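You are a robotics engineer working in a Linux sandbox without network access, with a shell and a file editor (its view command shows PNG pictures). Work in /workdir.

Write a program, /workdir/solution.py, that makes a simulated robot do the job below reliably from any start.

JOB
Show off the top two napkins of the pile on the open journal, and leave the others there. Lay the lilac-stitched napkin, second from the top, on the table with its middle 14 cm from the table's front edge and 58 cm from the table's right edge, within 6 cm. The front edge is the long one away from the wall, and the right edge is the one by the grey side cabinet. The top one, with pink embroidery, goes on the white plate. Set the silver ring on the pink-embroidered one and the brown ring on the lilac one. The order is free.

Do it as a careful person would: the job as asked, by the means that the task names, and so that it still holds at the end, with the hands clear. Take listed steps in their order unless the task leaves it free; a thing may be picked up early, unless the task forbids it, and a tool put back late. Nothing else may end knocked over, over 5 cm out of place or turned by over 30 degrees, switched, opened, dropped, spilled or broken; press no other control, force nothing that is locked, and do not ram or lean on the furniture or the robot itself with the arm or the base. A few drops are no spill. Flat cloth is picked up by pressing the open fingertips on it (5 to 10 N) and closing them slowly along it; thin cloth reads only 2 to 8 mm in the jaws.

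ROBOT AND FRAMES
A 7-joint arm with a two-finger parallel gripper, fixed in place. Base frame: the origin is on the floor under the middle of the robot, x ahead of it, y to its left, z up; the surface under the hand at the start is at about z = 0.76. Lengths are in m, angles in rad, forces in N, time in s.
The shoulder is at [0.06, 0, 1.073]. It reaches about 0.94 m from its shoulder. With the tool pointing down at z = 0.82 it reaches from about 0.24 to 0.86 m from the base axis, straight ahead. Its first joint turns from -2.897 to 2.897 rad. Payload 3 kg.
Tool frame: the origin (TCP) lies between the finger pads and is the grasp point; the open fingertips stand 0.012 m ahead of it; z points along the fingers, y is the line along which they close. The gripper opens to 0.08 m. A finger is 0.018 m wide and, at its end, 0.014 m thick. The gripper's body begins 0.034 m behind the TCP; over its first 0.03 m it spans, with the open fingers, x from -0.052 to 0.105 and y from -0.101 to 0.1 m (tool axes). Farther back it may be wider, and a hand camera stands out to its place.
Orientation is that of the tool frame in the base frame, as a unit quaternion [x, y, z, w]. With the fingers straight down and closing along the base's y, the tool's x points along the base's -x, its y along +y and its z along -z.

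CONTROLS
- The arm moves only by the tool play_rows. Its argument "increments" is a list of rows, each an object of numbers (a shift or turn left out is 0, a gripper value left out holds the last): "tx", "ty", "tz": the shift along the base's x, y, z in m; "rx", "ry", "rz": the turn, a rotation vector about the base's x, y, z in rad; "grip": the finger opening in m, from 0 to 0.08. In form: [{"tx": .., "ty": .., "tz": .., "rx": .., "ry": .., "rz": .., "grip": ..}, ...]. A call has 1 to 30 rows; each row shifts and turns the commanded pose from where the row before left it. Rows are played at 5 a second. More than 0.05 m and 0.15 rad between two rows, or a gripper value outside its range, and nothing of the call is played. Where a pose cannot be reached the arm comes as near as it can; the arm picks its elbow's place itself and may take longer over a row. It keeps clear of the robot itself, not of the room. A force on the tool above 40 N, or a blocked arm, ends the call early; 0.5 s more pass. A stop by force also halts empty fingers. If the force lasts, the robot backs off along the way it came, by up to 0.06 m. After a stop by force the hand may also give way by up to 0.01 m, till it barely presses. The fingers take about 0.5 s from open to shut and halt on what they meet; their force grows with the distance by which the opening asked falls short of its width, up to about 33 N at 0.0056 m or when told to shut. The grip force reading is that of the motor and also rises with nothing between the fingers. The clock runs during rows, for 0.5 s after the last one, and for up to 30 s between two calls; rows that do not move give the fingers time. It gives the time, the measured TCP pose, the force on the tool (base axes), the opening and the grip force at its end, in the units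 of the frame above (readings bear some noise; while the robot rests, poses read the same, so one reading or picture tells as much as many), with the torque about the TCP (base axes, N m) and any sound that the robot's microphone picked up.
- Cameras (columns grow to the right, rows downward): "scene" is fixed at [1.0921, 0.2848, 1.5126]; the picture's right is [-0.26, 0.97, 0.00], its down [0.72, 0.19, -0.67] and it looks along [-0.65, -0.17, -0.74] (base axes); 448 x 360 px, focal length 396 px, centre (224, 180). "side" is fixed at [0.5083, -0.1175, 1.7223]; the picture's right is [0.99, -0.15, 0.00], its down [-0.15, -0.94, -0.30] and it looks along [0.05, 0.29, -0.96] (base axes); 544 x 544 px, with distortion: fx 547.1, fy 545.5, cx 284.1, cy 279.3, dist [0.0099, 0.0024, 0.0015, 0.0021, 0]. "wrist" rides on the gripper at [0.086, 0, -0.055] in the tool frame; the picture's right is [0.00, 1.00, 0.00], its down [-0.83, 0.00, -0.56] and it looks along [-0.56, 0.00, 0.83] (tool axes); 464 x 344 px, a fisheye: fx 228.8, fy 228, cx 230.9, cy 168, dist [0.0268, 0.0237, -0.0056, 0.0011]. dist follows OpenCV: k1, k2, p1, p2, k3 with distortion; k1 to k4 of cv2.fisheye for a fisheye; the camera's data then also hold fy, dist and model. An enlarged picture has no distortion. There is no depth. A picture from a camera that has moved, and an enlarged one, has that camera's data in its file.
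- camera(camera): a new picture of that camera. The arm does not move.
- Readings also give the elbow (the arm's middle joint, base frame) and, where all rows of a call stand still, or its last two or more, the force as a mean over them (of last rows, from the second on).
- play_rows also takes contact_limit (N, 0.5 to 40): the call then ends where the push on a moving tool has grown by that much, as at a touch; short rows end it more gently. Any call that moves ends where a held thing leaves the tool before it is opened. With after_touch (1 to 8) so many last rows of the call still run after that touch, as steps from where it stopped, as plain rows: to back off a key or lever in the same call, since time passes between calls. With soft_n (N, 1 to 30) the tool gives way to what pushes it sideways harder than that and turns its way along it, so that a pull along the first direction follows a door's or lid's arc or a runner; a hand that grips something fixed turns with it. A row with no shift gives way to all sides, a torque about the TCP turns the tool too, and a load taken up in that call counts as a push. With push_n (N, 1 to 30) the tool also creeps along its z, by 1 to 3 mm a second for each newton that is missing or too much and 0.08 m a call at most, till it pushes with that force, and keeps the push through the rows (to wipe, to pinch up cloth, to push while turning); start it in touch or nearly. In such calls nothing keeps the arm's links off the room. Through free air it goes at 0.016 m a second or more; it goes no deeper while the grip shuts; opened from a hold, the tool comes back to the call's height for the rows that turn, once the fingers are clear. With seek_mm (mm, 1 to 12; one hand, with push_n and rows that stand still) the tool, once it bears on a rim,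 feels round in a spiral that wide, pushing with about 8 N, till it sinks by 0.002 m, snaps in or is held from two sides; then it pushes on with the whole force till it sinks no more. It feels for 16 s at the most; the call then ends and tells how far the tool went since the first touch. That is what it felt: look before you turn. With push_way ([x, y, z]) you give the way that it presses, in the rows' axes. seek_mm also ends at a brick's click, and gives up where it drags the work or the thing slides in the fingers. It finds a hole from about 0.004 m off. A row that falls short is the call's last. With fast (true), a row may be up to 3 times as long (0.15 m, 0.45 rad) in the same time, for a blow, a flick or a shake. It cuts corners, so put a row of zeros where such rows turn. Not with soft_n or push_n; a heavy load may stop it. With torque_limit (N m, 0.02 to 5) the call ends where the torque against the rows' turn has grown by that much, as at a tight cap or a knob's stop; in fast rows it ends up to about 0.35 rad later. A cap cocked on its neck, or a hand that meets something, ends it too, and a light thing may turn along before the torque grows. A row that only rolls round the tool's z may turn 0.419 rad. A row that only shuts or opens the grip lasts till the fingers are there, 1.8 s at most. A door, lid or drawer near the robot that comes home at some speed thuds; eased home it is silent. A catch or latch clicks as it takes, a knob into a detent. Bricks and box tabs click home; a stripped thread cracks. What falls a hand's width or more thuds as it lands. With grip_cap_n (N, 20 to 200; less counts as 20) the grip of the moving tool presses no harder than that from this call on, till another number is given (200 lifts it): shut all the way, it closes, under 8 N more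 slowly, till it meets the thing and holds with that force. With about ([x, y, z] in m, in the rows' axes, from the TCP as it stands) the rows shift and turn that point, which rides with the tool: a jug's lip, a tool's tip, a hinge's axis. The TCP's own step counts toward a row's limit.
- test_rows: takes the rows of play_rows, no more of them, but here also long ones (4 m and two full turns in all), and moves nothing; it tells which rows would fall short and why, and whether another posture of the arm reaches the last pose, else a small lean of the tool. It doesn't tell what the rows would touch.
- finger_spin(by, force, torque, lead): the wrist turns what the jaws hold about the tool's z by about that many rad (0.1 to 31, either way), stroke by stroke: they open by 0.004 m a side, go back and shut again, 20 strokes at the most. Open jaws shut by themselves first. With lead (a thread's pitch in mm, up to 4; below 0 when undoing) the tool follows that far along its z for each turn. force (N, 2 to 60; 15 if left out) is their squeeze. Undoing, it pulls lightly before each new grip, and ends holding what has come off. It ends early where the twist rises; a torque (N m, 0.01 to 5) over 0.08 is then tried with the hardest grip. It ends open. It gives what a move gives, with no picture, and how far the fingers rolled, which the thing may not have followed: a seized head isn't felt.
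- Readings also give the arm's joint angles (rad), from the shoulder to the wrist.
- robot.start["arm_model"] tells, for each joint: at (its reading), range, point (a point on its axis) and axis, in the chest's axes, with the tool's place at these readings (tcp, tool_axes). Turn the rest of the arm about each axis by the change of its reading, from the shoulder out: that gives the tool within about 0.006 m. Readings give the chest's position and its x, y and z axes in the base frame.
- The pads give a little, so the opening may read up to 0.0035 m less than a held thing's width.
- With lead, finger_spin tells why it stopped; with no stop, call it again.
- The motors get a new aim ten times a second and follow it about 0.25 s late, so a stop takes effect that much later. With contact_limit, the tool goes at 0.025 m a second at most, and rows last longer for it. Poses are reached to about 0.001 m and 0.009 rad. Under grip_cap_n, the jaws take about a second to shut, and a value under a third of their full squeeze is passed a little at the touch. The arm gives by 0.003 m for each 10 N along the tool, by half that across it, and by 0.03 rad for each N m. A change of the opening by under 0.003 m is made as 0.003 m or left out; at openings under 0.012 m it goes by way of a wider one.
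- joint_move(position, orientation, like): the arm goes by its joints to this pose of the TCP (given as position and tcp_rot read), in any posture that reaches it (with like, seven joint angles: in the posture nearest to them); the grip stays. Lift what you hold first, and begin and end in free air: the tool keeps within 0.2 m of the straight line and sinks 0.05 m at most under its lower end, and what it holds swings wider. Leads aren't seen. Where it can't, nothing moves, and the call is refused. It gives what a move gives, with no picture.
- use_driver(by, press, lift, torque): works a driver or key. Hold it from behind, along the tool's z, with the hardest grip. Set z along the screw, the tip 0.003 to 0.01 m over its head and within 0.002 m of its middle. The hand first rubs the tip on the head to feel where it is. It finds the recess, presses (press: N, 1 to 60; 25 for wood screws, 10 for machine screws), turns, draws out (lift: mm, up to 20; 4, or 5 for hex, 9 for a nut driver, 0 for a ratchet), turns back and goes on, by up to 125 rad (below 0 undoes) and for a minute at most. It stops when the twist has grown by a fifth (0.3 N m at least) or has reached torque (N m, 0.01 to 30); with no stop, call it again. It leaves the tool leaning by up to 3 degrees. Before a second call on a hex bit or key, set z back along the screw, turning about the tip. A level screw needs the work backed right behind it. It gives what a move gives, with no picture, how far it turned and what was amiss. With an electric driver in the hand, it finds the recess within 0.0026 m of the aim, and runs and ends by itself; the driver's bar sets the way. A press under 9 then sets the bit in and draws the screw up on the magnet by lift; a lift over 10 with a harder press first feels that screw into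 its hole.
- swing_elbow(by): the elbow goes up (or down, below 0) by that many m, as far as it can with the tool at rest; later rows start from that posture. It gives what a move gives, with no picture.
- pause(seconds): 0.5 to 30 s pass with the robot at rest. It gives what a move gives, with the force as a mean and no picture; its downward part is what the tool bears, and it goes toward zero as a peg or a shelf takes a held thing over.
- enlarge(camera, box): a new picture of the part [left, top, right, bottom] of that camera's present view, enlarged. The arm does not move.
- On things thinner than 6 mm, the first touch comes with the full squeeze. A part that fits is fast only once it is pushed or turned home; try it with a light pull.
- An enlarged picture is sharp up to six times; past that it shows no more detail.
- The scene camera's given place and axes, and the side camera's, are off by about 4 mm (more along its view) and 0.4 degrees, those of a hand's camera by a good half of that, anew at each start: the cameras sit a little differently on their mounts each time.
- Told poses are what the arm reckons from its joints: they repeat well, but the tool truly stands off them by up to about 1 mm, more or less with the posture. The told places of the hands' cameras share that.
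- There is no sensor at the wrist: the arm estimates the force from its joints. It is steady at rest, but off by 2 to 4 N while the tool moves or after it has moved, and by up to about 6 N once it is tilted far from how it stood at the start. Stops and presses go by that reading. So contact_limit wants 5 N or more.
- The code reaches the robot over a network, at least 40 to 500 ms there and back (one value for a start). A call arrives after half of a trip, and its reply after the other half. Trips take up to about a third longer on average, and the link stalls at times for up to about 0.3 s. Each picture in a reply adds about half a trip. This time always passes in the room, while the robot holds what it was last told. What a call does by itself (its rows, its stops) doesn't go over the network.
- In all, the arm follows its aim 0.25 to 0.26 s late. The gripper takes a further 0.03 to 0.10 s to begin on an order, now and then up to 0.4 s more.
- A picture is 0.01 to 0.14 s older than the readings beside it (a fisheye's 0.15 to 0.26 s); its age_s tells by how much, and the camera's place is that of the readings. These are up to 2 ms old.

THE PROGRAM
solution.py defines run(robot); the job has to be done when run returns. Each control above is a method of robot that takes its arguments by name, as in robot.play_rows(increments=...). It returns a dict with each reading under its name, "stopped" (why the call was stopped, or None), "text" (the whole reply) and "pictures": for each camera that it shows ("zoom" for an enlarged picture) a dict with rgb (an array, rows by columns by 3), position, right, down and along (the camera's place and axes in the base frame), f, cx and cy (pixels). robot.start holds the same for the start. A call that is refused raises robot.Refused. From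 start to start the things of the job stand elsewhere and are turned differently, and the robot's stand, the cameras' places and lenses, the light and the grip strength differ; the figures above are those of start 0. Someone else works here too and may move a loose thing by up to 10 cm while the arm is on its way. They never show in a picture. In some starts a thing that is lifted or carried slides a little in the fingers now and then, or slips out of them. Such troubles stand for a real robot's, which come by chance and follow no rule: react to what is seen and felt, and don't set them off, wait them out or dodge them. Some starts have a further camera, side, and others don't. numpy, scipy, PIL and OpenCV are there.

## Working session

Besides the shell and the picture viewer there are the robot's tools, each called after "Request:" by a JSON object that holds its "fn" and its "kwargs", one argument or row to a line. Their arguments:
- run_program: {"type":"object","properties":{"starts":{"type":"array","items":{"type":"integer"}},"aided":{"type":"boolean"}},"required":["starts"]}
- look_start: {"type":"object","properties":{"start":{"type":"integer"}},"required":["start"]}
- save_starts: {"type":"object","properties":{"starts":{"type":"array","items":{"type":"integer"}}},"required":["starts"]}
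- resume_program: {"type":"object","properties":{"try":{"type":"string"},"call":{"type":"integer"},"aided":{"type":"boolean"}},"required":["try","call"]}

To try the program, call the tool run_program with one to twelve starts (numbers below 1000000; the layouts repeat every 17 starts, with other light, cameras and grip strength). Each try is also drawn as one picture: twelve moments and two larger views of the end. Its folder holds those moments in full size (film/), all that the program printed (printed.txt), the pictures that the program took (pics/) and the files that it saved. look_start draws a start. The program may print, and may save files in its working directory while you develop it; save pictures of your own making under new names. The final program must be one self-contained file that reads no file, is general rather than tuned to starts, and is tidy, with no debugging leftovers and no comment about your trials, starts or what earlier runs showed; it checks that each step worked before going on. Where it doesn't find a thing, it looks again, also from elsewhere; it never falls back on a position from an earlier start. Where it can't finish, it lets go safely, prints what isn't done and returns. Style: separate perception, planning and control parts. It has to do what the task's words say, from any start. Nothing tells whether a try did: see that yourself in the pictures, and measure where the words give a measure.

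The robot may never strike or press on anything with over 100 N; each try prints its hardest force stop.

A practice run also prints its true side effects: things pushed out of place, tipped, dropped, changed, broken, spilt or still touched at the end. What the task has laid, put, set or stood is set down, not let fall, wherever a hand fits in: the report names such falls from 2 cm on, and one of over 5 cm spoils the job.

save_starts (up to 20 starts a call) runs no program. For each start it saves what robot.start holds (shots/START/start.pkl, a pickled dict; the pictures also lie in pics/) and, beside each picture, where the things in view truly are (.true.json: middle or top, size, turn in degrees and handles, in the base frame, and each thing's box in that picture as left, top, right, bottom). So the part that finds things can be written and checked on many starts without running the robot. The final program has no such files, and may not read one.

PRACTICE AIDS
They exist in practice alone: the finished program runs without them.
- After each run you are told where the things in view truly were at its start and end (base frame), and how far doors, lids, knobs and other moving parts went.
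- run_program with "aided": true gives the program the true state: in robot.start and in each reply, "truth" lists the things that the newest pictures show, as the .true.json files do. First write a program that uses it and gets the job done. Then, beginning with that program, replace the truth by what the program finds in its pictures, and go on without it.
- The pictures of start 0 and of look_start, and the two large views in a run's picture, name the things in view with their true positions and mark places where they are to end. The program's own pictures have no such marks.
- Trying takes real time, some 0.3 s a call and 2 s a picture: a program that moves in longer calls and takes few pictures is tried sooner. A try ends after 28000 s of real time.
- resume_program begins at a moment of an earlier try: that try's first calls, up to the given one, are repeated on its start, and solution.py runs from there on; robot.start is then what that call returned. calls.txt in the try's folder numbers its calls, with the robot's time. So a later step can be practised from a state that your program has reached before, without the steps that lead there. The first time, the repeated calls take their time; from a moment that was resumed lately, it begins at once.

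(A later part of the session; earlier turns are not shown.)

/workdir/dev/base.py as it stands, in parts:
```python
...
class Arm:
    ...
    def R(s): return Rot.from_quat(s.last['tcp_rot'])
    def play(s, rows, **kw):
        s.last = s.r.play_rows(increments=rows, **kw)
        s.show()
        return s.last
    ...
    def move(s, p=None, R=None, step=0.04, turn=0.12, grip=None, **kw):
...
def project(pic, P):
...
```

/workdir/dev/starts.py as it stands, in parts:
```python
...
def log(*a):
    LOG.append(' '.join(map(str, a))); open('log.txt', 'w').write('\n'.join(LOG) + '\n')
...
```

View /workdir/pics/t.png

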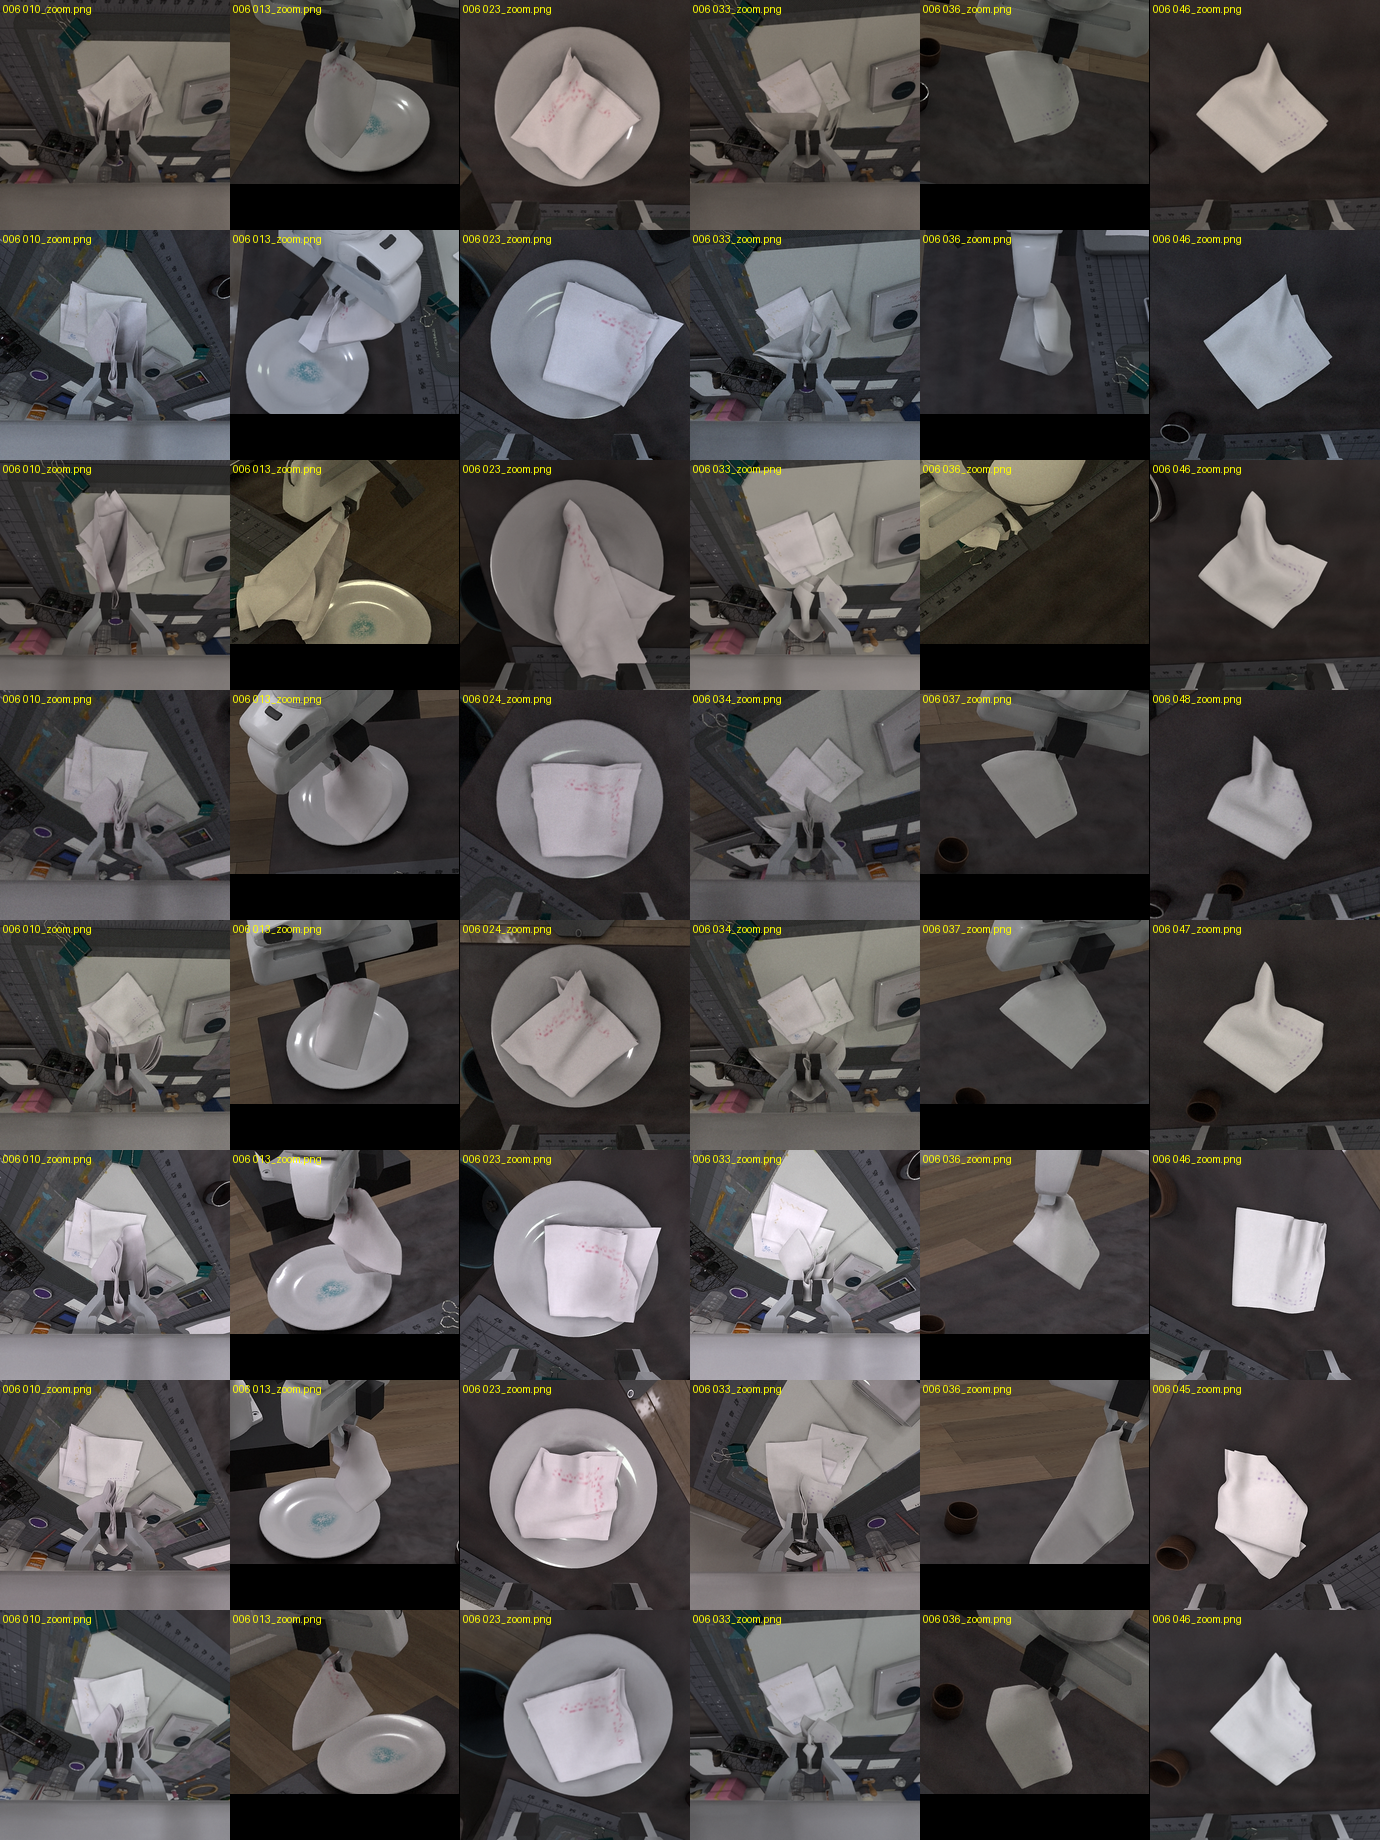

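```bash
cd /workdir; sed -n 1,16p runs/005_start11/calls.txt | tr '\n' ';'; cat > dev/e6.py <<'EOF'
def run(robot):
    a = Arm(robot)
    short = lambda r: log(' / '.join(l for l in r['text'].split('\n') if not l.startswith(('chest', 'torque', 'elbow'))))
    a.show = lambda tag='': short(a.last)
    short(robot.start)
    to = [0.351, 0.013]
    a.move([to[0], to[1], 0.795], step=0.015)
    a.move([to[0], to[1], 0.76], step=0.004, contact_limit=5)
    r = robot.test_rows(increments=[{'tz': 0.1}, {'tx': -0.1}, {'tz': -0.1}, {'tx': -0.1}, {'rz': 3.0}]); log(r)
    r = robot.test_rows(increments=[{'tz': 0.1}]); log(r)
EOF
cat dev/base.py dev/starts.py dev/e6.py > solution.py
```

```text
1 2.7 s play_rows;2 3.9 s play_rows;3 5.8 s play_rows;4 12.1 s play_rows;5 14.7 s play_rows;6 15.0 s camera;7 15.4 s enlarge;8 18.5 s play_rows;9 21.5 s play_rows;10 22.5 s play_rows;11 23.5 s play_rows;12 25.9 s play_rows;13 26.2 s camera;14 26.7 s enlarge;15 30.9 s play_rows;16 32.9 s play_rows;
```

Request:
{"fn": "resume_program", "kwargs": {
  "try": "005_start11",
  "call": 8
}}

```text
start 11: the program ran to its end; ended at 23 s after 4 calls; force stops 0; side effects: napkin pink is still touched; picture: runs/007_start11/film.png
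truly, at the start (base frame, m): pink stitched napkin middle [0.707, 0.151, 0.791], its own corners [[0.62, 0.151, 0.783], [0.623, 0.147, 0.785], [0.626, 0.149, 0.786], [0.624, 0.152, 0.786]], 27% lying open; white plate middle [0.351, 0.013, 0.768], turned 105.0 degrees; lilac stitched napkin middle [0.734, 0.173, 0.79], its own corners [[0.742, 0.259, 0.789], [0.737, 0.257, 0.79], [0.74, 0.254, 0.791], [0.742, 0.255, 0.791]], 27% lying open; table front strip top [0.395, 0.63, 0.76], turned -90.0 degrees; napkin ring middle [0.492, 0.278, 0.774], turned 54.0 degrees; napkin ring middle [0.296, 0.349, 0.774], turned -27.0 degrees; left clip lever middle [0.612, 0.448, 0.788], turned to -1.4 degrees (shut -29.0, open 20.0); binder clip middle [0.599, 0.456, 0.78], turned -123.0 degrees; napkin box lid middle [0.75, 0.393, 0.808], turned to -0.0 degrees (shut 0.0, open 150.0)
truly, at the end (base frame, m): pink stitched napkin middle [0.349, 0.01, 0.786], its own corners [[0.287, 0.032, 0.769], [0.287, 0.029, 0.769], [0.286, 0.026, 0.769], [0.286, 0.031, 0.77]], 13% lying open; white plate middle [0.351, 0.013, 0.768], turned 105.0 degrees; lilac stitched napkin middle [0.729, 0.167, 0.79], its own corners [[0.734, 0.253, 0.789], [0.73, 0.25, 0.79], [0.733, 0.247, 0.791], [0.736, 0.248, 0.791]], 27% lying open; table front strip top [0.395, 0.63, 0.76], turned -90.0 degrees; napkin ring middle [0.492, 0.278, 0.774], turned 54.0 degrees; napkin ring middle [0.296, 0.349, 0.774], turned -27.0 degrees; binder clip middle [0.602, 0.061, 0.78], turned -52.0 degrees; right clip lever middle [0.614, 0.07, 0.788], turned to -1.3 degrees (shut -29.0, open 20.0); yellow stitched napkin middle [0.761, 0.127, 0.788], its own corners [[0.73, 0.047, 0.783], [0.735, 0.047, 0.785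], [0.733, 0.051, 0.786], [0.73, 0.051, 0.786]], 27% lying open; stained plastic board middle [0.777, 0.129, 0.767], turned -90.0 degrees; art journal middle [0.769, 0.166, 0.775], turned -90.0 degrees
truly, parts that move: left clip lever turns from -29 (shut) to 20 (open) degrees: -1.4 at the start, -1.4 to -1.4 on the way, -1.4 at the end; napkin box lid turns from 0 (shut) to 150 (open) degrees: -0 at the start, -0 to -0 on the way, -0 at the end; right clip lever turns from -29 (shut) to 20 (open) degrees: -1.3 at the start, -1.3 to -1.3 on the way, -1.3 at the end; journal cover turns from 180 (shut) to 0 (open) degrees: -0 at the start, -0 to -0 on the way, -0 at the end
```

```bash
cd /workdir; cat runs/007*/log.txt | cut -c1-1200
```

```text
time_s: 18.5 / position: [0.35, 0.0136, 0.9281] / tcp_rot: [0.383, 0.924, 0.001, 0.0] / contact_force: [1.0, -1.7, -0.3] / finger_gap: 0.0032 / finger_force: 33.7 / joint angles: [0.335, -0.6, -0.382, 3.03, -0.33, 0.703, 1.058] / joints allow a turn about the tool's z of: [1.047, -5.236]
time_s: 21.5 / position: [0.3515, 0.0124, 0.8095] / tcp_rot: [0.384, 0.923, 0.001, 0.0] / contact_force: [0.1, -0.6, 1.7] / finger_gap: 0.0032 / finger_force: 33.7 / joint angles: [1.532, -0.038, -1.597, 3.032, -0.335, 0.113, 1.058] / out of reach, approached as far as the arm can: row 9 (row 9: joint 4 at its end (1 is at the shoulder); short by 0.014 m and 0.0 rad) / joints allow a turn about the tool's z of: [1.047, 0.0]
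time_s: 22.5 / position: [0.3515, 0.0126, 0.8085] / tcp_rot: [0.384, 0.923, 0.001, 0.0] / contact_force: [0.0, -0.3, -0.1] / finger_gap: 0.0032 / finger_force: 33.8 / joint angles: [1.627, -0.037, -1.686, 3.032, -0.319, 0.11, 1.045] / out of reach, approached as far as the arm can: row 1 (row 1: the arm would meet the robot's body; short by 0.003 m and 0.0 rad) / joints allow a turn about the tool's z of: [1.047, 0.0]
{'stopped': None, 'text': 'would fall short: row 1, 2, 3, 4, 5 (row 1: joint 4 at its end (1 is at the shoulder); short by 0.098 m and 0.0 rad; no clear posture reaches the last pose from here)', 'would fall short': 'row 1, 2, 3, 4, 5 (row 1: joint 4 at its end (1 is at the shoulder); short by 0.098 m and 0.0 rad; no clear posture reaches the last pose from here)', 'pictures': {}}
{'stopped': None, 'text': 'would fall short: row 1 (row 1: joint 4 at its end (1 is at the shoulder); short by 0.098 m and 0.0 rad; another posture of the arm reaches the last pose)', 'would fall short': 'row 1 (row 1: joint 4 at its end (1 is at the shoulder); short by 0.098 m and 0.0 rad; another posture of the arm reaches the last pose)', 'pictures': {}}
```

```bash
cd /workdir
python3 - <<'EOF'
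import pickle, numpy as np
from scipy.spatial.transform import Rotation as Rot
for i in (0,1,2,5,8,13):
    s=pickle.load(open(f'/workdir/shots/{i}/start.pkl','rb')); p=s['pictures']['wrist']; R=Rot.from_quat(s['tcp_rot']).inv()
    print(i, R.apply(p['position']-s['position']).round(3), R.apply(p['along']).round(2), p['f'],p['cx'],p['cy'],p.get('model'), s['pictures']['scene']['f'], s['pictures']['scene'].get('model'))
EOF
cat > dev/arm.py <<'EOF'
SHOULDER = np.array([0.06, 0.0])
def polar(xy):
    d = np.asarray(xy[:2]) - SHOULDER
    return np.hypot(*d), np.arctan2(d[1], d[0])
def unit(a): return np.array([np.cos(a), np.sin(a)])
def lean_needed(xy): return max(0.0, (0.325 - polar(xy)[0]) / 0.21)
def attitude(xy, yaw, pitch):
    az = polar(xy)[1]
    extra = max(0.0, lean_needed(xy) - pitch * np.cos(yaw - az)) if lean_needed(xy) > 0 else 0.0
    return Rot.from_rotvec(np.r_[unit(az + np.pi/2), 0] * extra) * Rot.from_euler('z', yaw) * Rot.from_euler('y', np.pi + pitch)
class Arm2(Arm):
    yaw = 0.0; pitch = 0.0
    def show(s, tag=''):
        t = [l for l in s.last['text'].split('\n') if 'reach' in l or 'stopped' in l]
        if t and 'as much as was asked' not in t[0]: log('   STOP', t[0][:160])
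    def go(s, xy, z, yaw=None, pitch=None, step=0.045, arc=True, grip=None, **kw):
        yaw = s.yaw if yaw is None else yaw; pitch = s.pitch if pitch is None else pitch
        a = np.r_[polar(s.p) if arc else s.p[:2], s.p[2], s.yaw, s.pitch]; b = np.r_[polar(xy) if arc else xy[:2], z, yaw, pitch]
        n = 1
        while True:
            rows = []; p, R = s.p, s.R
            for k in range(1, n + 1):
                v = a + (b - a) * k / n
                q = np.r_[SHOULDER + v[0] * unit(v[1]) if arc else v[:2], v[2]]; Q = attitude(q, v[3], v[4])
                rows.append(np.r_[q - p, (Q * R.inv()).as_rotvec()]); p, R = q, Q
            rows = np.array(rows)
            if np.linalg.norm(rows[:, :3], axis=1).max() <= step and np.linalg.norm(rows[:, 3:], axis=1).max() <= 0.14: break
            n += 1
        rows = [dict(zip(('tx', 'ty', 'tz', 'rx', 'ry', 'rz'), map(float, r))) for r in rows]
        if grip is not None: rows[0]['grip'] = grip
        s.yaw, s.pitch = yaw, pitch
        for i in range(0, n, 30):
            s.play(rows[i:i+30], **kw)
            if s.last['stopped']: break
EOF
cat > dev/e7.py <<'EOF'
def run(robot):
    a = Arm2(robot); data = {'truth': robot.start['truth'], 'pics': []}
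    def cam(tag):
        p = robot.camera(camera='wrist')['pictures']['wrist']; data['pics'].append((tag, p, a.last['position'], a.last['tcp_rot'])); return p
    def zm(tag, p, P, half):
        q = project(p, np.array(P) + np.array([[x, y, 0] for x in (-half, 0, half) for y in (-half, 0, half)]))
        box = np.r_[np.maximum(q.min(0), 0), np.minimum(q.max(0), [464, 344])].round().astype(int).tolist()
        data['pics'].append((tag, robot.enlarge(camera='wrist', box=box)['pictures']['zoom'], a.last['position'], a.last['tcp_rot']))
    T = robot.start['truth']; get = lambda n: [t for t in T if n in t['name']]
    a.go(a.p, 1.12)
    for az in np.radians([90, 50, 10, -30]):
        a.go(SHOULDER + 0.40 * unit(az), 1.18, az, 0.2); p = cam('survey')
    log(a.last['joint angles'], a.last['elbow'])
    c = np.array(get('pink')[0]['centre']); az = polar(c)[1]
    a.go(c[:2] - 0.10 * unit(az), 1.05, az, 0.0); p = cam('journal'); zm('journalz', p, c, 0.2)
    a.go(c[:2] - 0.02 * unit(az), 0.95, az, 0.0); p = cam('pile'); zm('pilez', p, c + [0.02, 0, 0], 0.13)
    for i, t in enumerate(get('ring')):
        c = np.array(t['centre']); az = polar(c)[1]
        a.go(c[:2] + 0.02 * unit(az), 0.95, az, 0.1); p = cam(f'ring{i}'); zm(f'ring{i}z', p, c, 0.14)
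    c = np.array(get('plate')[0]['centre']); az = polar(c)[1]
    a.go(c[:2] + 0.02 * unit(az), 0.98, az, 0.2); p = cam('plate'); zm('platez', p, c, 0.13)
    log(a.last['joint angles'], a.last['elbow'])
    pickle.dump(data, open('data.pkl', 'wb'))
EOF
cat dev/base.py dev/starts.py dev/arm.py dev/e7.py > solution.py
```

```text
0 [ 0.086  0.001 -0.055] [-0.56  0.    0.83] 228.8 230.9 168.0 fisheye 395.9 None
1 [ 0.086 -0.    -0.055] [-0.56 -0.    0.83] 228.8 230.9 168.0 fisheye 395.5 None
2 [ 0.085  0.001 -0.055] [-0.56  0.    0.83] 228.8 230.9 168.0 fisheye 424.6 None
5 [ 0.085 -0.    -0.055] [-0.56  0.    0.83] 228.8 230.9 168.0 fisheye 476.2 None
8 [ 0.086 -0.    -0.055] [-0.56  0.    0.83] 228.8 230.9 168.0 fisheye 406.5 None
13 [ 0.086  0.    -0.055] [-0.56  0.    0.83] 228.8 230.9 168.0 fisheye 444.6 None
```

Request:
{"fn": "run_program", "kwargs": {
  "starts": [102,103,105,106,108,109,110,113,115,116],
  "aided": true
}}

```text
start 102: the program ran to its end; ended at 34 s after 24 calls; force stops 0; side effects: none; picture: runs/008_start102/film.png
truly, at the start (base frame, m): pink stitched napkin middle [0.807, 0.101, 0.791], its own corners [[0.72, 0.101, 0.783], [0.723, 0.097, 0.785], [0.726, 0.099, 0.786], [0.724, 0.102, 0.786]], 27% lying open; white plate middle [0.489, -0.034, 0.768], turned 40.0 degrees; lilac stitched napkin middle [0.834, 0.123, 0.79], its own corners [[0.841, 0.209, 0.789], [0.837, 0.207, 0.79], [0.84, 0.204, 0.791], [0.842, 0.205, 0.791]], 27% lying open; table front strip top [0.495, 0.58, 0.76], turned -90.0 degrees; napkin ring middle [0.501, 0.206, 0.774], turned 124.0 degrees; napkin ring middle [0.4, 0.208, 0.774], turned 78.0 degrees; right clip lever middle [0.714, 0.02, 0.788], turned to -1.3 degrees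 (shut -29.0, open 20.0); binder clip middle [0.702, 0.011, 0.78], turned -52.0 degrees
truly, at the end (base frame, m): pink stitched napkin middle [0.807, 0.101, 0.791], its own corners [[0.72, 0.101, 0.783], [0.723, 0.097, 0.785], [0.726, 0.099, 0.786], [0.724, 0.102, 0.786]], 27% lying open; white plate middle [0.489, -0.034, 0.768], turned 40.0 degrees; lilac stitched napkin middle [0.834, 0.123, 0.79], its own corners [[0.841, 0.209, 0.789], [0.837, 0.207, 0.79], [0.84, 0.204, 0.791], [0.842, 0.205, 0.791]], 27% lying open; table front strip top [0.495, 0.58, 0.76], turned -90.0 degrees; napkin ring middle [0.501, 0.206, 0.774], turned 124.0 degrees; napkin ring middle [0.4, 0.208, 0.774], turned 78.0 degrees; right clip lever middle [0.714, 0.02, 0.788], turned to -1.3 degrees (shut -29.0, open 20.0); binder clip middle [0.702, 0.011, 0.78], turned -52.0 degrees; yellow stitched napkin middle [0.865, 0.082, 0.788], its own corners [[0.833, 0.002, 0.783], [0.838, 0.003, 0.785], [0.836, 0.006, 0.786], [0.834, 0.006, 0.786]], 27% lying open; stained plastic board middle [0.877, 0.079, 0.767], turned -90.0 degrees; art journal middle [0.869, 0.116, 0.775], turned -90.0 degrees
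truly, parts that move: right clip lever turns from -29 (shut) to 20 (open) degrees: -1.3 at the start, -1.3 to -1.3 on the way, -1.3 at the end; napkin box lid turns from 0 (shut) to 150 (open) degrees: -0 at the start, -0 to -0 on the way, -0 at the end; journal cover turns from 180 (shut) to 0 (open) degrees: -0 at the start, -0 to -0 on the way, -0 at the end; left clip lever turns from -29 (shut) to 20 (open) degrees: -1.4 at the start, -1.4 to -1.4 on the way, -1.4 at the end

start 103: the program ran to its end; ended at 30 s after 24 calls; force stops 0; side effects: none; picture: runs/008_start103/film.png
truly, at the start (base frame, m): pink stitched napkin middle [0.707, 0.151, 0.791], its own corners [[0.62, 0.151, 0.783], [0.623, 0.147, 0.785], [0.626, 0.149, 0.786], [0.624, 0.152, 0.786]], 27% lying open; white plate middle [0.396, 0.027, 0.768], turned -130.0 degrees; lilac stitched napkin middle [0.734, 0.173, 0.79], its own corners [[0.742, 0.259, 0.789], [0.737, 0.257, 0.79], [0.74, 0.254, 0.791], [0.742, 0.255, 0.791]], 27% lying open; table front strip top [0.395, 0.63, 0.76], turned -90.0 degrees; napkin ring middle [0.349, 0.549, 0.774], turned 116.0 degrees; napkin ring middle [0.311, 0.347, 0.774], turned 83.0 degrees; right clip lever middle [0.614, 0.07, 0.788], turned to -1.3 degrees (shut -29.0, open 20.0); binder clip middle [0.602, 0.061, 0.78], turned -52.0 degrees; yellow stitched napkin middle [0.765, 0.132, 0.788], its own corners [[0.733, 0.052, 0.783], [0.738, 0.052, 0.785], [0.736, 0.056, 0.786], [0.734, 0.056, 0.786]], 27% lying open; left clip lever middle [0.612, 0.448, 0.788], turned to -1.4 degrees (shut -29.0, open 20.0); art journal middle [0.769, 0.166, 0.775], turned -90.0 degrees; binder clip middle [0.599, 0.456,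 0.78], turned -123.0 degrees; green stitched napkin middle [0.779, 0.21, 0.786], its own corners [[0.804, 0.293, 0.783], [0.798, 0.292, 0.785], [0.801, 0.288, 0.786], [0.804, 0.288, 0.786]], 27% lying open; stained plastic board middle [0.777, 0.129, 0.767], turned -90.0 degrees; napkin box lid middle [0.75, 0.393, 0.808], turned to -0.0 degrees (shut 0.0, open 150.0); blue stitched napkin middle [0.816, 0.143, 0.785], its own corners [[0.9, 0.118, 0.783], [0.898, 0.124, 0.785], [0.894, 0.121, 0.786], [0.895, 0.119, 0.786]], 27% lying open
truly, at the end (base frame, m): pink stitched napkin middle [0.707, 0.151, 0.791], its own corners [[0.62, 0.151, 0.783], [0.623, 0.147, 0.785], [0.626, 0.149, 0.786], [0.624, 0.152, 0.786]], 27% lying open; white plate middle [0.396, 0.027, 0.768], turned -130.0 degrees; lilac stitched napkin middle [0.734, 0.173, 0.79], its own corners [[0.742, 0.259, 0.789], [0.737, 0.257, 0.79], [0.74, 0.254, 0.791], [0.742, 0.255, 0.791]], 27% lying open; table front strip top [0.395, 0.63, 0.76], turned -90.0 degrees; napkin ring middle [0.349, 0.549, 0.774], turned 116.0 degrees; napkin ring middle [0.311, 0.347, 0.774], turned 83.0 degrees; right clip lever middle [0.614, 0.07, 0.788], turned to -1.3 degrees (shut -29.0, open 20.0); binder clip middle [0.602, 0.061, 0.78], turned -52.0 degrees; yellow stitched napkin middle [0.765, 0.132, 0.788], its own corners [[0.733, 0.052, 0.783], [0.738, 0.052, 0.785], [0.736, 0.056, 0.786], [0.734, 0.056, 0.786]], 27% lying open; stained plastic board middle [0.777, 0.129, 0.767], turned -90.0 degrees; art journal middle [0.769, 0.166, 0.775], turned -90.0 degrees
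truly, parts that move: right clip lever turns from -29 (shut) to 20 (open) degrees: -1.3 at the start, -1.3 to -1.3 on the way, -1.3 at the end; left clip lever turns from -29 (shut) to 20 (open) degrees: -1.4 at the start, -1.4 to -1.4 on the way, -1.4 at the end; napkin box lid turns from 0 (shut) to 150 (open) degrees: -0 at the start, -0 to -0 on the way, -0 at the end; journal cover turns from 180 (shut) to 0 (open) degrees: -0 at the start, -0 to -0 on the way, -0 at the end

start 105: the program ran to its end; ended at 24 s after 24 calls; force stops 0; side effects: none; picture: runs/008_start105/film.png
truly, at the start (base frame, m): pink stitched napkin middle [0.707, 0.101, 0.791], its own corners [[0.62, 0.101, 0.783], [0.623, 0.097, 0.785], [0.626, 0.099, 0.786], [0.624, 0.102, 0.786]], 27% lying open; white plate middle [0.402, -0.023, 0.768], turned -79.0 degrees; lilac stitched napkin middle [0.734, 0.123, 0.79], its own corners [[0.742, 0.209, 0.789], [0.737, 0.207, 0.79], [0.74, 0.204, 0.791], [0.742, 0.205, 0.791]], 27% lying open; table front strip top [0.395, 0.58, 0.76], turned -90.0 degrees; napkin ring middle [0.385, 0.171, 0.774], turned 169.0 degrees; napkin ring middle [0.511, 0.248, 0.774], turned 73.0 degrees; right clip lever middle [0.614, 0.02, 0.788], turned to -1.3 degrees (shut -29.0, open 20.0); binder clip middle [0.602, 0.011, 0.78], turned -52.0 degrees
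truly, at the end (base frame, m): pink stitched napkin middle [0.707, 0.101, 0.791], its own corners [[0.62, 0.101, 0.783], [0.623, 0.097, 0.785], [0.626, 0.099, 0.786], [0.624, 0.102, 0.786]], 27% lying open; white plate middle [0.402, -0.023, 0.768], turned -79.0 degrees; lilac stitched napkin middle [0.734, 0.123, 0.79], its own corners [[0.742, 0.209, 0.789], [0.737, 0.207, 0.79], [0.74, 0.204, 0.791], [0.742, 0.205, 0.791]], 27% lying open; table front strip top [0.395, 0.58, 0.76], turned -90.0 degrees; napkin ring middle [0.385, 0.171, 0.774], turned 169.0 degrees; napkin ring middle [0.511, 0.248, 0.774], turned 73.0 degrees; right clip lever middle [0.614, 0.02, 0.788], turned to -1.3 degrees (shut -29.0, open 20.0); binder clip middle [0.602, 0.011, 0.78], turned -52.0 degrees; yellow stitched napkin middle [0.765, 0.082, 0.788], its own corners [[0.733, 0.002, 0.783], [0.738, 0.002, 0.785], [0.736, 0.006, 0.786], [0.734, 0.006, 0.786]], 27% lying open; stained plastic board middle [0.777, 0.079, 0.767], turned -90.0 degrees; art journal middle [0.769, 0.116, 0.775], turned -90.0 degrees; green stitched napkin middle [0.779, 0.16, 0.786], its own corners [[0.804, 0.243, 0.783], [0.798, 0.242, 0.785], [0.801, 0.238, 0.786], [0.804, 0.238, 0.786]], 27% lying open
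truly, parts that move: right clip lever turns from -29 (shut) to 20 (open) degrees: -1.3 at the start, -1.3 to -1.3 on the way, -1.3 at the end; napkin box lid turns from 0 (shut) to 150 (open) degrees: -0 at the start, -0 to -0 on the way, -0 at the end; journal cover turns from 180 (shut) to 0 (open) degrees: -0 at the start, -0 to -0 on the way, -0 at the end; left clip lever turns from -29 (shut) to 20 (open) degrees: -1.4 at the start, -1.4 to -1.4 on the way, -1.4 at the end

start 106: the program ran to its end; ended at 25 s after 24 calls; force stops 0; side effects: none; picture: runs/008_start106/film.png
truly, at the start (base frame, m): pink stitched napkin middle [0.757, 0.101, 0.791], its own corners [[0.67, 0.101, 0.783], [0.673, 0.097, 0.785], [0.676, 0.099, 0.786], [0.674, 0.102, 0.786]], 27% lying open; white plate middle [0.474, -0.117, 0.768], turned -105.0 degrees; lilac stitched napkin middle [0.784, 0.123, 0.79], its own corners [[0.791, 0.209, 0.789], [0.787, 0.207, 0.79], [0.79, 0.204, 0.791], [0.792, 0.205, 0.791]], 27% lying open; table front strip top [0.445, 0.58, 0.76], turned -90.0 degrees; napkin ring middle [0.563, 0.2, 0.774], turned 89.0 degrees; napkin ring middle [0.45, 0.237, 0.774], turned -158.0 degrees; left clip lever middle [0.662, 0.398, 0.788], turned to -1.4 degrees (shut -29.0, open 20.0); binder clip middle [0.649, 0.406, 0.78], turned -123.0 degrees
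truly, at the end (base frame, m): pink stitched napkin middle [0.757, 0.101, 0.791], its own corners [[0.67, 0.101, 0.783], [0.673, 0.097, 0.785], [0.676, 0.099, 0.786], [0.674, 0.102, 0.786]], 27% lying open; white plate middle [0.474, -0.117, 0.768], turned -105.0 degrees; lilac stitched napkin middle [0.784, 0.123, 0.79], its own corners [[0.791, 0.209, 0.789], [0.787, 0.207, 0.79], [0.79, 0.204, 0.791], [0.792, 0.205, 0.791]], 27% lying open; table front strip top [0.445, 0.58, 0.76], turned -90.0 degrees; napkin ring middle [0.563, 0.2, 0.774], turned 89.0 degrees; napkin ring middle [0.45, 0.237, 0.774], turned -158.0 degrees; right clip lever middle [0.664, 0.02, 0.788], turned to -1.3 degrees (shut -29.0, open 20.0); binder clip middle [0.652, 0.011, 0.78], turned -52.0 degrees; yellow stitched napkin middle [0.815, 0.082, 0.788], its own corners [[0.783, 0.002, 0.783], [0.788, 0.003, 0.785], [0.786, 0.006, 0.786], [0.784, 0.006, 0.786]], 27% lying open; stained plastic board middle [0.827, 0.079, 0.767], turned -90.0 degrees
truly, parts that move: left clip lever turns from -29 (shut) to 20 (open) degrees: -1.4 at the start, -1.4 to -1.4 on the way, -1.4 at the end; right clip lever turns from -29 (shut) to 20 (open) degrees: -1.3 at the start, -1.3 to -1.3 on the way, -1.3 at the end; napkin box lid turns from 0 (shut) to 150 (open) degrees: -0 at the start, -0 to -0 on the way, -0 at the end; journal cover turns from 180 (shut) to 0 (open) degrees: -0 at the start, -0 to -0 on the way, -0 at the end

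start 108: the program ran to its end; ended at 28 s after 24 calls; force stops 0; side effects: none; picture: runs/008_start108/film.png
truly, at the start (base frame, m): pink stitched napkin middle [0.757, 0.101, 0.791], its own corners [[0.67, 0.101, 0.783], [0.673, 0.096, 0.785], [0.676, 0.099, 0.786], [0.674, 0.102, 0.786]], 27% lying open; white plate middle [0.42, 0.16, 0.768], turned -60.0 degrees; lilac stitched napkin middle [0.784, 0.123, 0.79], its own corners [[0.792, 0.209, 0.789], [0.787, 0.207, 0.79], [0.79, 0.204, 0.791], [0.792, 0.205, 0.791]], 27% lying open; table front strip top [0.445, 0.58, 0.76], turned -90.0 degrees; napkin ring middle [0.549, 0.368, 0.774], turned 12.0 degrees; napkin ring middle [0.394, 0.526, 0.774], turned -60.0 degrees
truly, at the end (base frame, m): pink stitched napkin middle [0.757, 0.101, 0.791], its own corners [[0.67, 0.101, 0.783], [0.673, 0.096, 0.785], [0.676, 0.099, 0.786], [0.674, 0.102, 0.786]], 27% lying open; white plate middle [0.42, 0.16, 0.768], turned -60.0 degrees; lilac stitched napkin middle [0.784, 0.123, 0.79], its own corners [[0.792, 0.209, 0.789], [0.787, 0.207, 0.79], [0.79, 0.204, 0.791], [0.792, 0.205, 0.791]], 27% lying open; table front strip top [0.445, 0.58, 0.76], turned -90.0 degrees; napkin ring middle [0.549, 0.368, 0.774], turned 12.0 degrees; napkin ring middle [0.394, 0.526, 0.774], turned -60.0 degrees; right clip lever middle [0.664, 0.02, 0.788], turned to -1.3 degrees (shut -29.0, open 20.0); binder clip middle [0.652, 0.011, 0.78], turned -52.0 degrees; left clip lever middle [0.662, 0.398, 0.788], turned to -1.4 degrees (shut -29.0, open 20.0); binder clip middle [0.649, 0.406, 0.78], turned -123.0 degrees; yellow stitched napkin middle [0.815, 0.082, 0.788], its own corners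 [[0.783, 0.001, 0.783], [0.788, 0.002, 0.785], [0.786, 0.006, 0.786], [0.784, 0.006, 0.786]], 27% lying open; art journal middle [0.819, 0.116, 0.775], turned -90.0 degrees; green stitched napkin middle [0.829, 0.16, 0.786], its own corners [[0.854, 0.243, 0.783], [0.848, 0.241, 0.785], [0.851, 0.238, 0.786], [0.854, 0.238, 0.786]], 27% lying open; napkin box lid middle [0.8, 0.343, 0.808], turned to -0.0 degrees (shut 0.0, open 150.0); red stitched napkin middle [0.804, 0.345, 0.786], its own corners [[0.73, 0.389, 0.786], [0.73, 0.386, 0.786], [0.734, 0.387, 0.788], [0.734, 0.39, 0.788]], 27% lying open; clear napkin box middle [0.804, 0.344, 0.795], turned -76.0 degrees
truly, parts that move: right clip lever turns from -29 (shut) to 20 (open) degrees: -1.3 at the start, -1.3 to -1.3 on the way, -1.3 at the end; napkin box lid turns from 0 (shut) to 150 (open) degrees: -0 at the start, -0 to -0 on the way, -0 at the end; journal cover turns from 180 (shut) to 0 (open) degrees: -0 at the start, -0 to -0 on the way, -0 at the end; left clip lever turns from -29 (shut) to 20 (open) degrees: -1.4 at the start, -1.4 to -1.4 on the way, -1.4 at the end

start 109: the program ran to its end; ended at 24 s after 24 calls; force stops 0; side effects: none; picture: runs/008_start109/film.png
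truly, at the start (base frame, m): pink stitched napkin middle [0.757, 0.101, 0.791], its own corners [[0.67, 0.101, 0.783], [0.673, 0.097, 0.785], [0.676, 0.099, 0.786], [0.674, 0.102, 0.786]], 27% lying open; white plate middle [0.483, -0.124, 0.768], turned 95.0 degrees; lilac stitched napkin middle [0.784, 0.123, 0.79], its own corners [[0.791, 0.209, 0.789], [0.787, 0.207, 0.79], [0.79, 0.204, 0.791], [0.792, 0.205, 0.791]], 27% lying open; table front strip top [0.445, 0.58, 0.76], turned -90.0 degrees; napkin ring middle [0.487, 0.103, 0.774], turned -122.0 degrees; napkin ring middle [0.476, 0.323, 0.774], turned 159.0 degrees; right clip lever middle [0.664, 0.02, 0.788], turned to -1.3 degrees (shut -29.0, open 20.0); binder clip middle [0.652, 0.011, 0.78], turned -52.0 degrees; yellow stitched napkin middle [0.815, 0.082, 0.788], its own corners [[0.783, 0.002, 0.783], [0.788, 0.003, 0.785], [0.786, 0.006, 0.786], [0.784, 0.006, 0.786]], 27% lying open; art journal middle [0.819, 0.116, 0.775], turned -90.0 degrees; stained plastic board middle [0.827, 0.079, 0.767], turned -90.0 degrees; green stitched napkin middle [0.829, 0.16, 0.786], its own corners [[0.854, 0.243, 0.783], [0.848, 0.242, 0.785], [0.851, 0.238, 0.786], [0.854, 0.238, 0.786]], 27% lying open; left clip lever middle [0.662, 0.398, 0.788], turned to -1.4 degrees (shut -29.0, open 20.0); blue stitched napkin middle [0.866, 0.094, 0.785], its own corners [[0.95, 0.069, 0.783], [0.948, 0.074, 0.785], [0.944, 0.072, 0.786], [0.945, 0.069, 0.786]], 27% lying open; binder clip middle [0.649, 0.406, 0.78], turned -123.0 degrees
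truly, at the end (base frame, m): pink stitched napkin middle [0.757, 0.101, 0.791], its own corners [[0.67, 0.101, 0.783], [0.673, 0.097, 0.785], [0.676, 0.099, 0.786], [0.674, 0.102, 0.786]], 27% lying open; white plate middle [0.483, -0.124, 0.768], turned 95.0 degrees; lilac stitched napkin middle [0.784, 0.123, 0.79], its own corners [[0.791, 0.209, 0.789], [0.787, 0.207, 0.79], [0.79, 0.204, 0.791], [0.792, 0.205, 0.791]], 27% lying open; table front strip top [0.445, 0.58, 0.76], turned -90.0 degrees; napkin ring middle [0.487, 0.103, 0.774], turned -122.0 degrees; napkin ring middle [0.476, 0.323, 0.774], turned 159.0 degrees; right clip lever middle [0.664, 0.02, 0.788], turned to -1.3 degrees (shut -29.0, open 20.0); binder clip middle [0.652, 0.011, 0.78], turned -52.0 degrees; yellow stitched napkin middle [0.815, 0.082, 0.788], its own corners [[0.783, 0.002, 0.783], [0.788, 0.003, 0.785], [0.786, 0.006, 0.786], [0.784, 0.006, 0.786]], 27% lying open; stained plastic board middle [0.827, 0.079, 0.767], turned -90.0 degrees
truly, parts that move: right clip lever turns from -29 (shut) to 20 (open) degrees: -1.3 at the start, -1.3 to -1.3 on the way, -1.3 at the end; left clip lever turns from -29 (shut) to 20 (open) degrees: -1.4 at the start, -1.4 to -1.4 on the way, -1.4 at the end; napkin box lid turns from 0 (shut) to 150 (open) degrees: -0 at the start, -0 to -0 on the way, -0 at the end; journal cover turns from 180 (shut) to 0 (open) degrees: -0 at the start, -0 to -0 on the way, -0 at the end

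start 110: the program ran to its end; ended at 33 s after 24 calls; force stops 0; side effects: none; picture: runs/008_start110/film.png
truly, at the start (base frame, m): pink stitched napkin middle [0.64, 0.43, 0.791], its own corners [[0.579, 0.369, 0.783], [0.584, 0.368, 0.785], [0.584, 0.371, 0.786], [0.581, 0.372, 0.786]], 27% lying open; white plate middle [0.547, 0.051, 0.768], turned -36.0 degrees; lilac stitched napkin middle [0.644, 0.465, 0.79], its own corners [[0.588, 0.531, 0.789], [0.587, 0.526, 0.79], [0.591, 0.526, 0.791], [0.592, 0.529, 0.791]], 27% lying open; table front strip top [0.081, 0.548, 0.76], turned -45.0 degrees; napkin ring middle [0.372, 0.311, 0.774], turned -144.0 degrees; napkin ring middle [0.251, 0.493, 0.774], turned 27.0 degrees
truly, at the end (base frame, m): pink stitched napkin middle [0.64, 0.43, 0.791], its own corners [[0.579, 0.369, 0.783], [0.584, 0.368, 0.785], [0.584, 0.371, 0.786], [0.581, 0.372, 0.786]], 27% lying open; white plate middle [0.547, 0.051, 0.768], turned -36.0 degrees; lilac stitched napkin middle [0.644, 0.465, 0.79], its own corners [[0.588, 0.531, 0.789], [0.587, 0.526, 0.79], [0.591, 0.526, 0.791], [0.592, 0.529, 0.791]], 27% lying open; table front strip top [0.081, 0.548, 0.76], turned -45.0 degrees; napkin ring middle [0.372, 0.311, 0.774], turned -144.0 degrees; napkin ring middle [0.251, 0.493, 0.774], turned 27.0 degrees; right clip lever middle [0.632, 0.307, 0.788], turned to -1.3 degrees (shut -29.0, open 20.0); binder clip middle [0.63, 0.292, 0.78], turned -7.0 degrees
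truly, parts that move: right clip lever turns from -29 (shut) to 20 (open) degrees: -1.3 at the start, -1.3 to -1.3 on the way, -1.3 at the end; napkin box lid turns from 0 (shut) to 150 (open) degrees: -0 at the start, -0 to -0 on the way, -0 at the end; journal cover turns from 180 (shut) to 0 (open) degrees: -0 at the start, -0 to -0 on the way, -0 at the end; left clip lever turns from -29 (shut) to 20 (open) degrees: -1.4 at the start, -1.4 to -1.4 on the way, -1.4 at the end

start 113: the program ran to its end; ended at 26 s after 24 calls; force stops 0; side effects: none; picture: runs/008_start113/film.png
truly, at the start (base frame, m): pink stitched napkin middle [0.707, 0.151, 0.791], its own corners [[0.62, 0.151, 0.783], [0.623, 0.147, 0.785], [0.626, 0.149, 0.786], [0.624, 0.152, 0.786]], 27% lying open; white plate middle [0.351, 0.013, 0.768], turned 105.0 degrees; lilac stitched napkin middle [0.734, 0.173, 0.79], its own corners [[0.741, 0.259, 0.789], [0.737, 0.257, 0.79], [0.74, 0.254, 0.791], [0.742, 0.255, 0.791]], 27% lying open; table front strip top [0.395, 0.63, 0.76], turned -90.0 degrees; napkin ring middle [0.492, 0.278, 0.774], turned 54.0 degrees; napkin ring middle [0.296, 0.349, 0.774], turned -26.0 degrees; right clip lever middle [0.614, 0.07, 0.788], turned to -1.3 degrees (shut -29.0, open 20.0); binder clip middle [0.602, 0.061, 0.78], turned -52.0 degrees
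truly, at the end (base frame, m): pink stitched napkin middle [0.707, 0.151, 0.791], its own corners [[0.62, 0.151, 0.783], [0.623, 0.147, 0.785], [0.626, 0.149, 0.786], [0.624, 0.152, 0.786]], 27% lying open; white plate middle [0.351, 0.013, 0.768], turned 105.0 degrees; lilac stitched napkin middle [0.734, 0.173, 0.79], its own corners [[0.741, 0.259, 0.789], [0.737, 0.257, 0.79], [0.74, 0.254, 0.791], [0.742, 0.255, 0.791]], 27% lying open; table front strip top [0.395, 0.63, 0.76], turned -90.0 degrees; napkin ring middle [0.492, 0.278, 0.774], turned 54.0 degrees; napkin ring middle [0.296, 0.349, 0.774], turned -26.0 degrees; right clip lever middle [0.614, 0.07, 0.788], turned to -1.3 degrees (shut -29.0, open 20.0); binder clip middle [0.602, 0.061, 0.78], turned -52.0 degrees
truly, parts that move: right clip lever turns from -29 (shut) to 20 (open) degrees: -1.3 at the start, -1.3 to -1.3 on the way, -1.3 at the end; napkin box lid turns from 0 (shut) to 150 (open) degrees: -0 at the start, -0 to -0 on the way, -0 at the end; journal cover turns from 180 (shut) to 0 (open) degrees: -0 at the start, -0 to -0 on the way, -0 at the end; left clip lever turns from -29 (shut) to 20 (open) degrees: -1.4 at the start, -1.4 to -1.4 on the way, -1.4 at the end

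start 115: the program ran to its end; ended at 30 s after 24 calls; force stops 0; side effects: none; picture: runs/008_start115/film.png
truly, at the start (base frame, m): pink stitched napkin middle [0.463, 0.607, 0.791], its own corners [[0.403, 0.545, 0.783], [0.407, 0.544, 0.785], [0.407, 0.548, 0.786], [0.405, 0.549, 0.786]], 27% lying open; white plate middle [0.266, 0.274, 0.768], turned 136.0 degrees; lilac stitched napkin middle [0.468, 0.642, 0.79], its own corners [[0.412, 0.708, 0.789], [0.41, 0.703, 0.79], [0.414, 0.703, 0.791], [0.415, 0.705, 0.791]], 27% lying open; table front strip top [-0.095, 0.725, 0.76], turned -45.0 degrees; napkin ring middle [0.205, 0.488, 0.774], turned -177.0 degrees; napkin ring middle [0.076, 0.515, 0.774], turned -142.0 degrees
truly, at the end (base frame, m): pink stitched napkin middle [0.463, 0.607, 0.791], its own corners [[0.403, 0.545, 0.783], [0.407, 0.544, 0.785], [0.407, 0.548, 0.786], [0.405, 0.549, 0.786]], 27% lying open; white plate middle [0.266, 0.274, 0.768], turned 136.0 degrees; lilac stitched napkin middle [0.468, 0.642, 0.79], its own corners [[0.412, 0.708, 0.789], [0.41, 0.703, 0.79], [0.414, 0.703, 0.791], [0.415, 0.705, 0.791]], 27% lying open; table front strip top [-0.095, 0.725, 0.76], turned -45.0 degrees; napkin ring middle [0.205, 0.488, 0.774], turned -177.0 degrees; napkin ring middle [0.076, 0.515, 0.774], turned -142.0 degrees; right clip lever middle [0.455, 0.484, 0.788], turned to -1.3 degrees (shut -29.0, open 20.0); binder clip middle [0.453, 0.468, 0.78], turned -7.0 degrees
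truly, parts that move: right clip lever turns from -29 (shut) to 20 (open) degrees: -1.3 at the start, -1.3 to -1.3 on the way, -1.3 at the end; napkin box lid turns from 0 (shut) to 150 (open) degrees: -0 at the start, -0 to -0 on the way, -0 at the end; journal cover turns from 180 (shut) to 0 (open) degrees: -0 at the start, -0 to -0 on the way, -0 at the end; left clip lever turns from -29 (shut) to 20 (open) degrees: -1.4 at the start, -1.4 to -1.4 on the way, -1.4 at the end

start 116: the program ran to its end; ended at 37 s after 24 calls; force stops 0; side effects: none; picture: runs/008_start116/film.png
truly, at the start (base frame, m): pink stitched napkin middle [0.707, 0.201, 0.791], its own corners [[0.62, 0.201, 0.783], [0.623, 0.197, 0.785], [0.626, 0.199, 0.786], [0.624, 0.202, 0.786]], 27% lying open; white plate middle [0.358, 0.081, 0.768], turned 22.0 degrees; lilac stitched napkin middle [0.734, 0.223, 0.79], its own corners [[0.741, 0.309, 0.789], [0.737, 0.307, 0.79], [0.74, 0.304, 0.791], [0.742, 0.305, 0.791]], 27% lying open; table front strip top [0.395, 0.68, 0.76], turned -90.0 degrees; napkin ring middle [0.361, 0.683, 0.774], turned 44.0 degrees; napkin ring middle [0.314, 0.302, 0.774], turned -107.0 degrees; right clip lever middle [0.614, 0.12, 0.788], turned to -1.3 degrees (shut -29.0, open 20.0); binder clip middle [0.602, 0.111, 0.78], turned -52.0 degrees; yellow stitched napkin middle [0.765, 0.182, 0.788], its own corners [[0.733, 0.102, 0.783], [0.738, 0.103, 0.785], [0.736, 0.106, 0.786], [0.734, 0.106, 0.786]], 27% lying open
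truly, at the end (base frame, m): pink stitched napkin middle [0.707, 0.201, 0.791], its own corners [[0.62, 0.201, 0.783], [0.623, 0.197, 0.785], [0.626, 0.199, 0.786], [0.624, 0.202, 0.786]], 27% lying open; white plate middle [0.358, 0.081, 0.768], turned 22.0 degrees; lilac stitched napkin middle [0.734, 0.223, 0.79], its own corners [[0.741, 0.309, 0.789], [0.737, 0.307, 0.79], [0.74, 0.304, 0.791], [0.742, 0.305, 0.791]], 27% lying open; table front strip top [0.395, 0.68, 0.76], turned -90.0 degrees; napkin ring middle [0.361, 0.683, 0.774], turned 44.0 degrees; napkin ring middle [0.314, 0.302, 0.774], turned -107.0 degrees; right clip lever middle [0.614, 0.12, 0.788], turned to -1.3 degrees (shut -29.0, open 20.0); binder clip middle [0.602, 0.111, 0.78], turned -52.0 degrees; yellow stitched napkin middle [0.765, 0.182, 0.788], its own corners [[0.733, 0.102, 0.783], [0.738, 0.103, 0.785], [0.736, 0.106, 0.786], [0.734, 0.106, 0.786]], 27% lying open
truly, parts that move: right clip lever turns from -29 (shut) to 20 (open) degrees: -1.3 at the start, -1.3 to -1.3 on the way, -1.3 at the end; napkin box lid turns from 0 (shut) to 150 (open) degrees: -0 at the start, -0 to -0 on the way, -0 at the end; journal cover turns from 180 (shut) to 0 (open) degrees: -0 at the start, -0 to -0 on the way, -0 at the end; left clip lever turns from -29 (shut) to 20 (open) degrees: -1.4 at the start, -1.4 to -1.4 on the way, -1.4 at the end
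```

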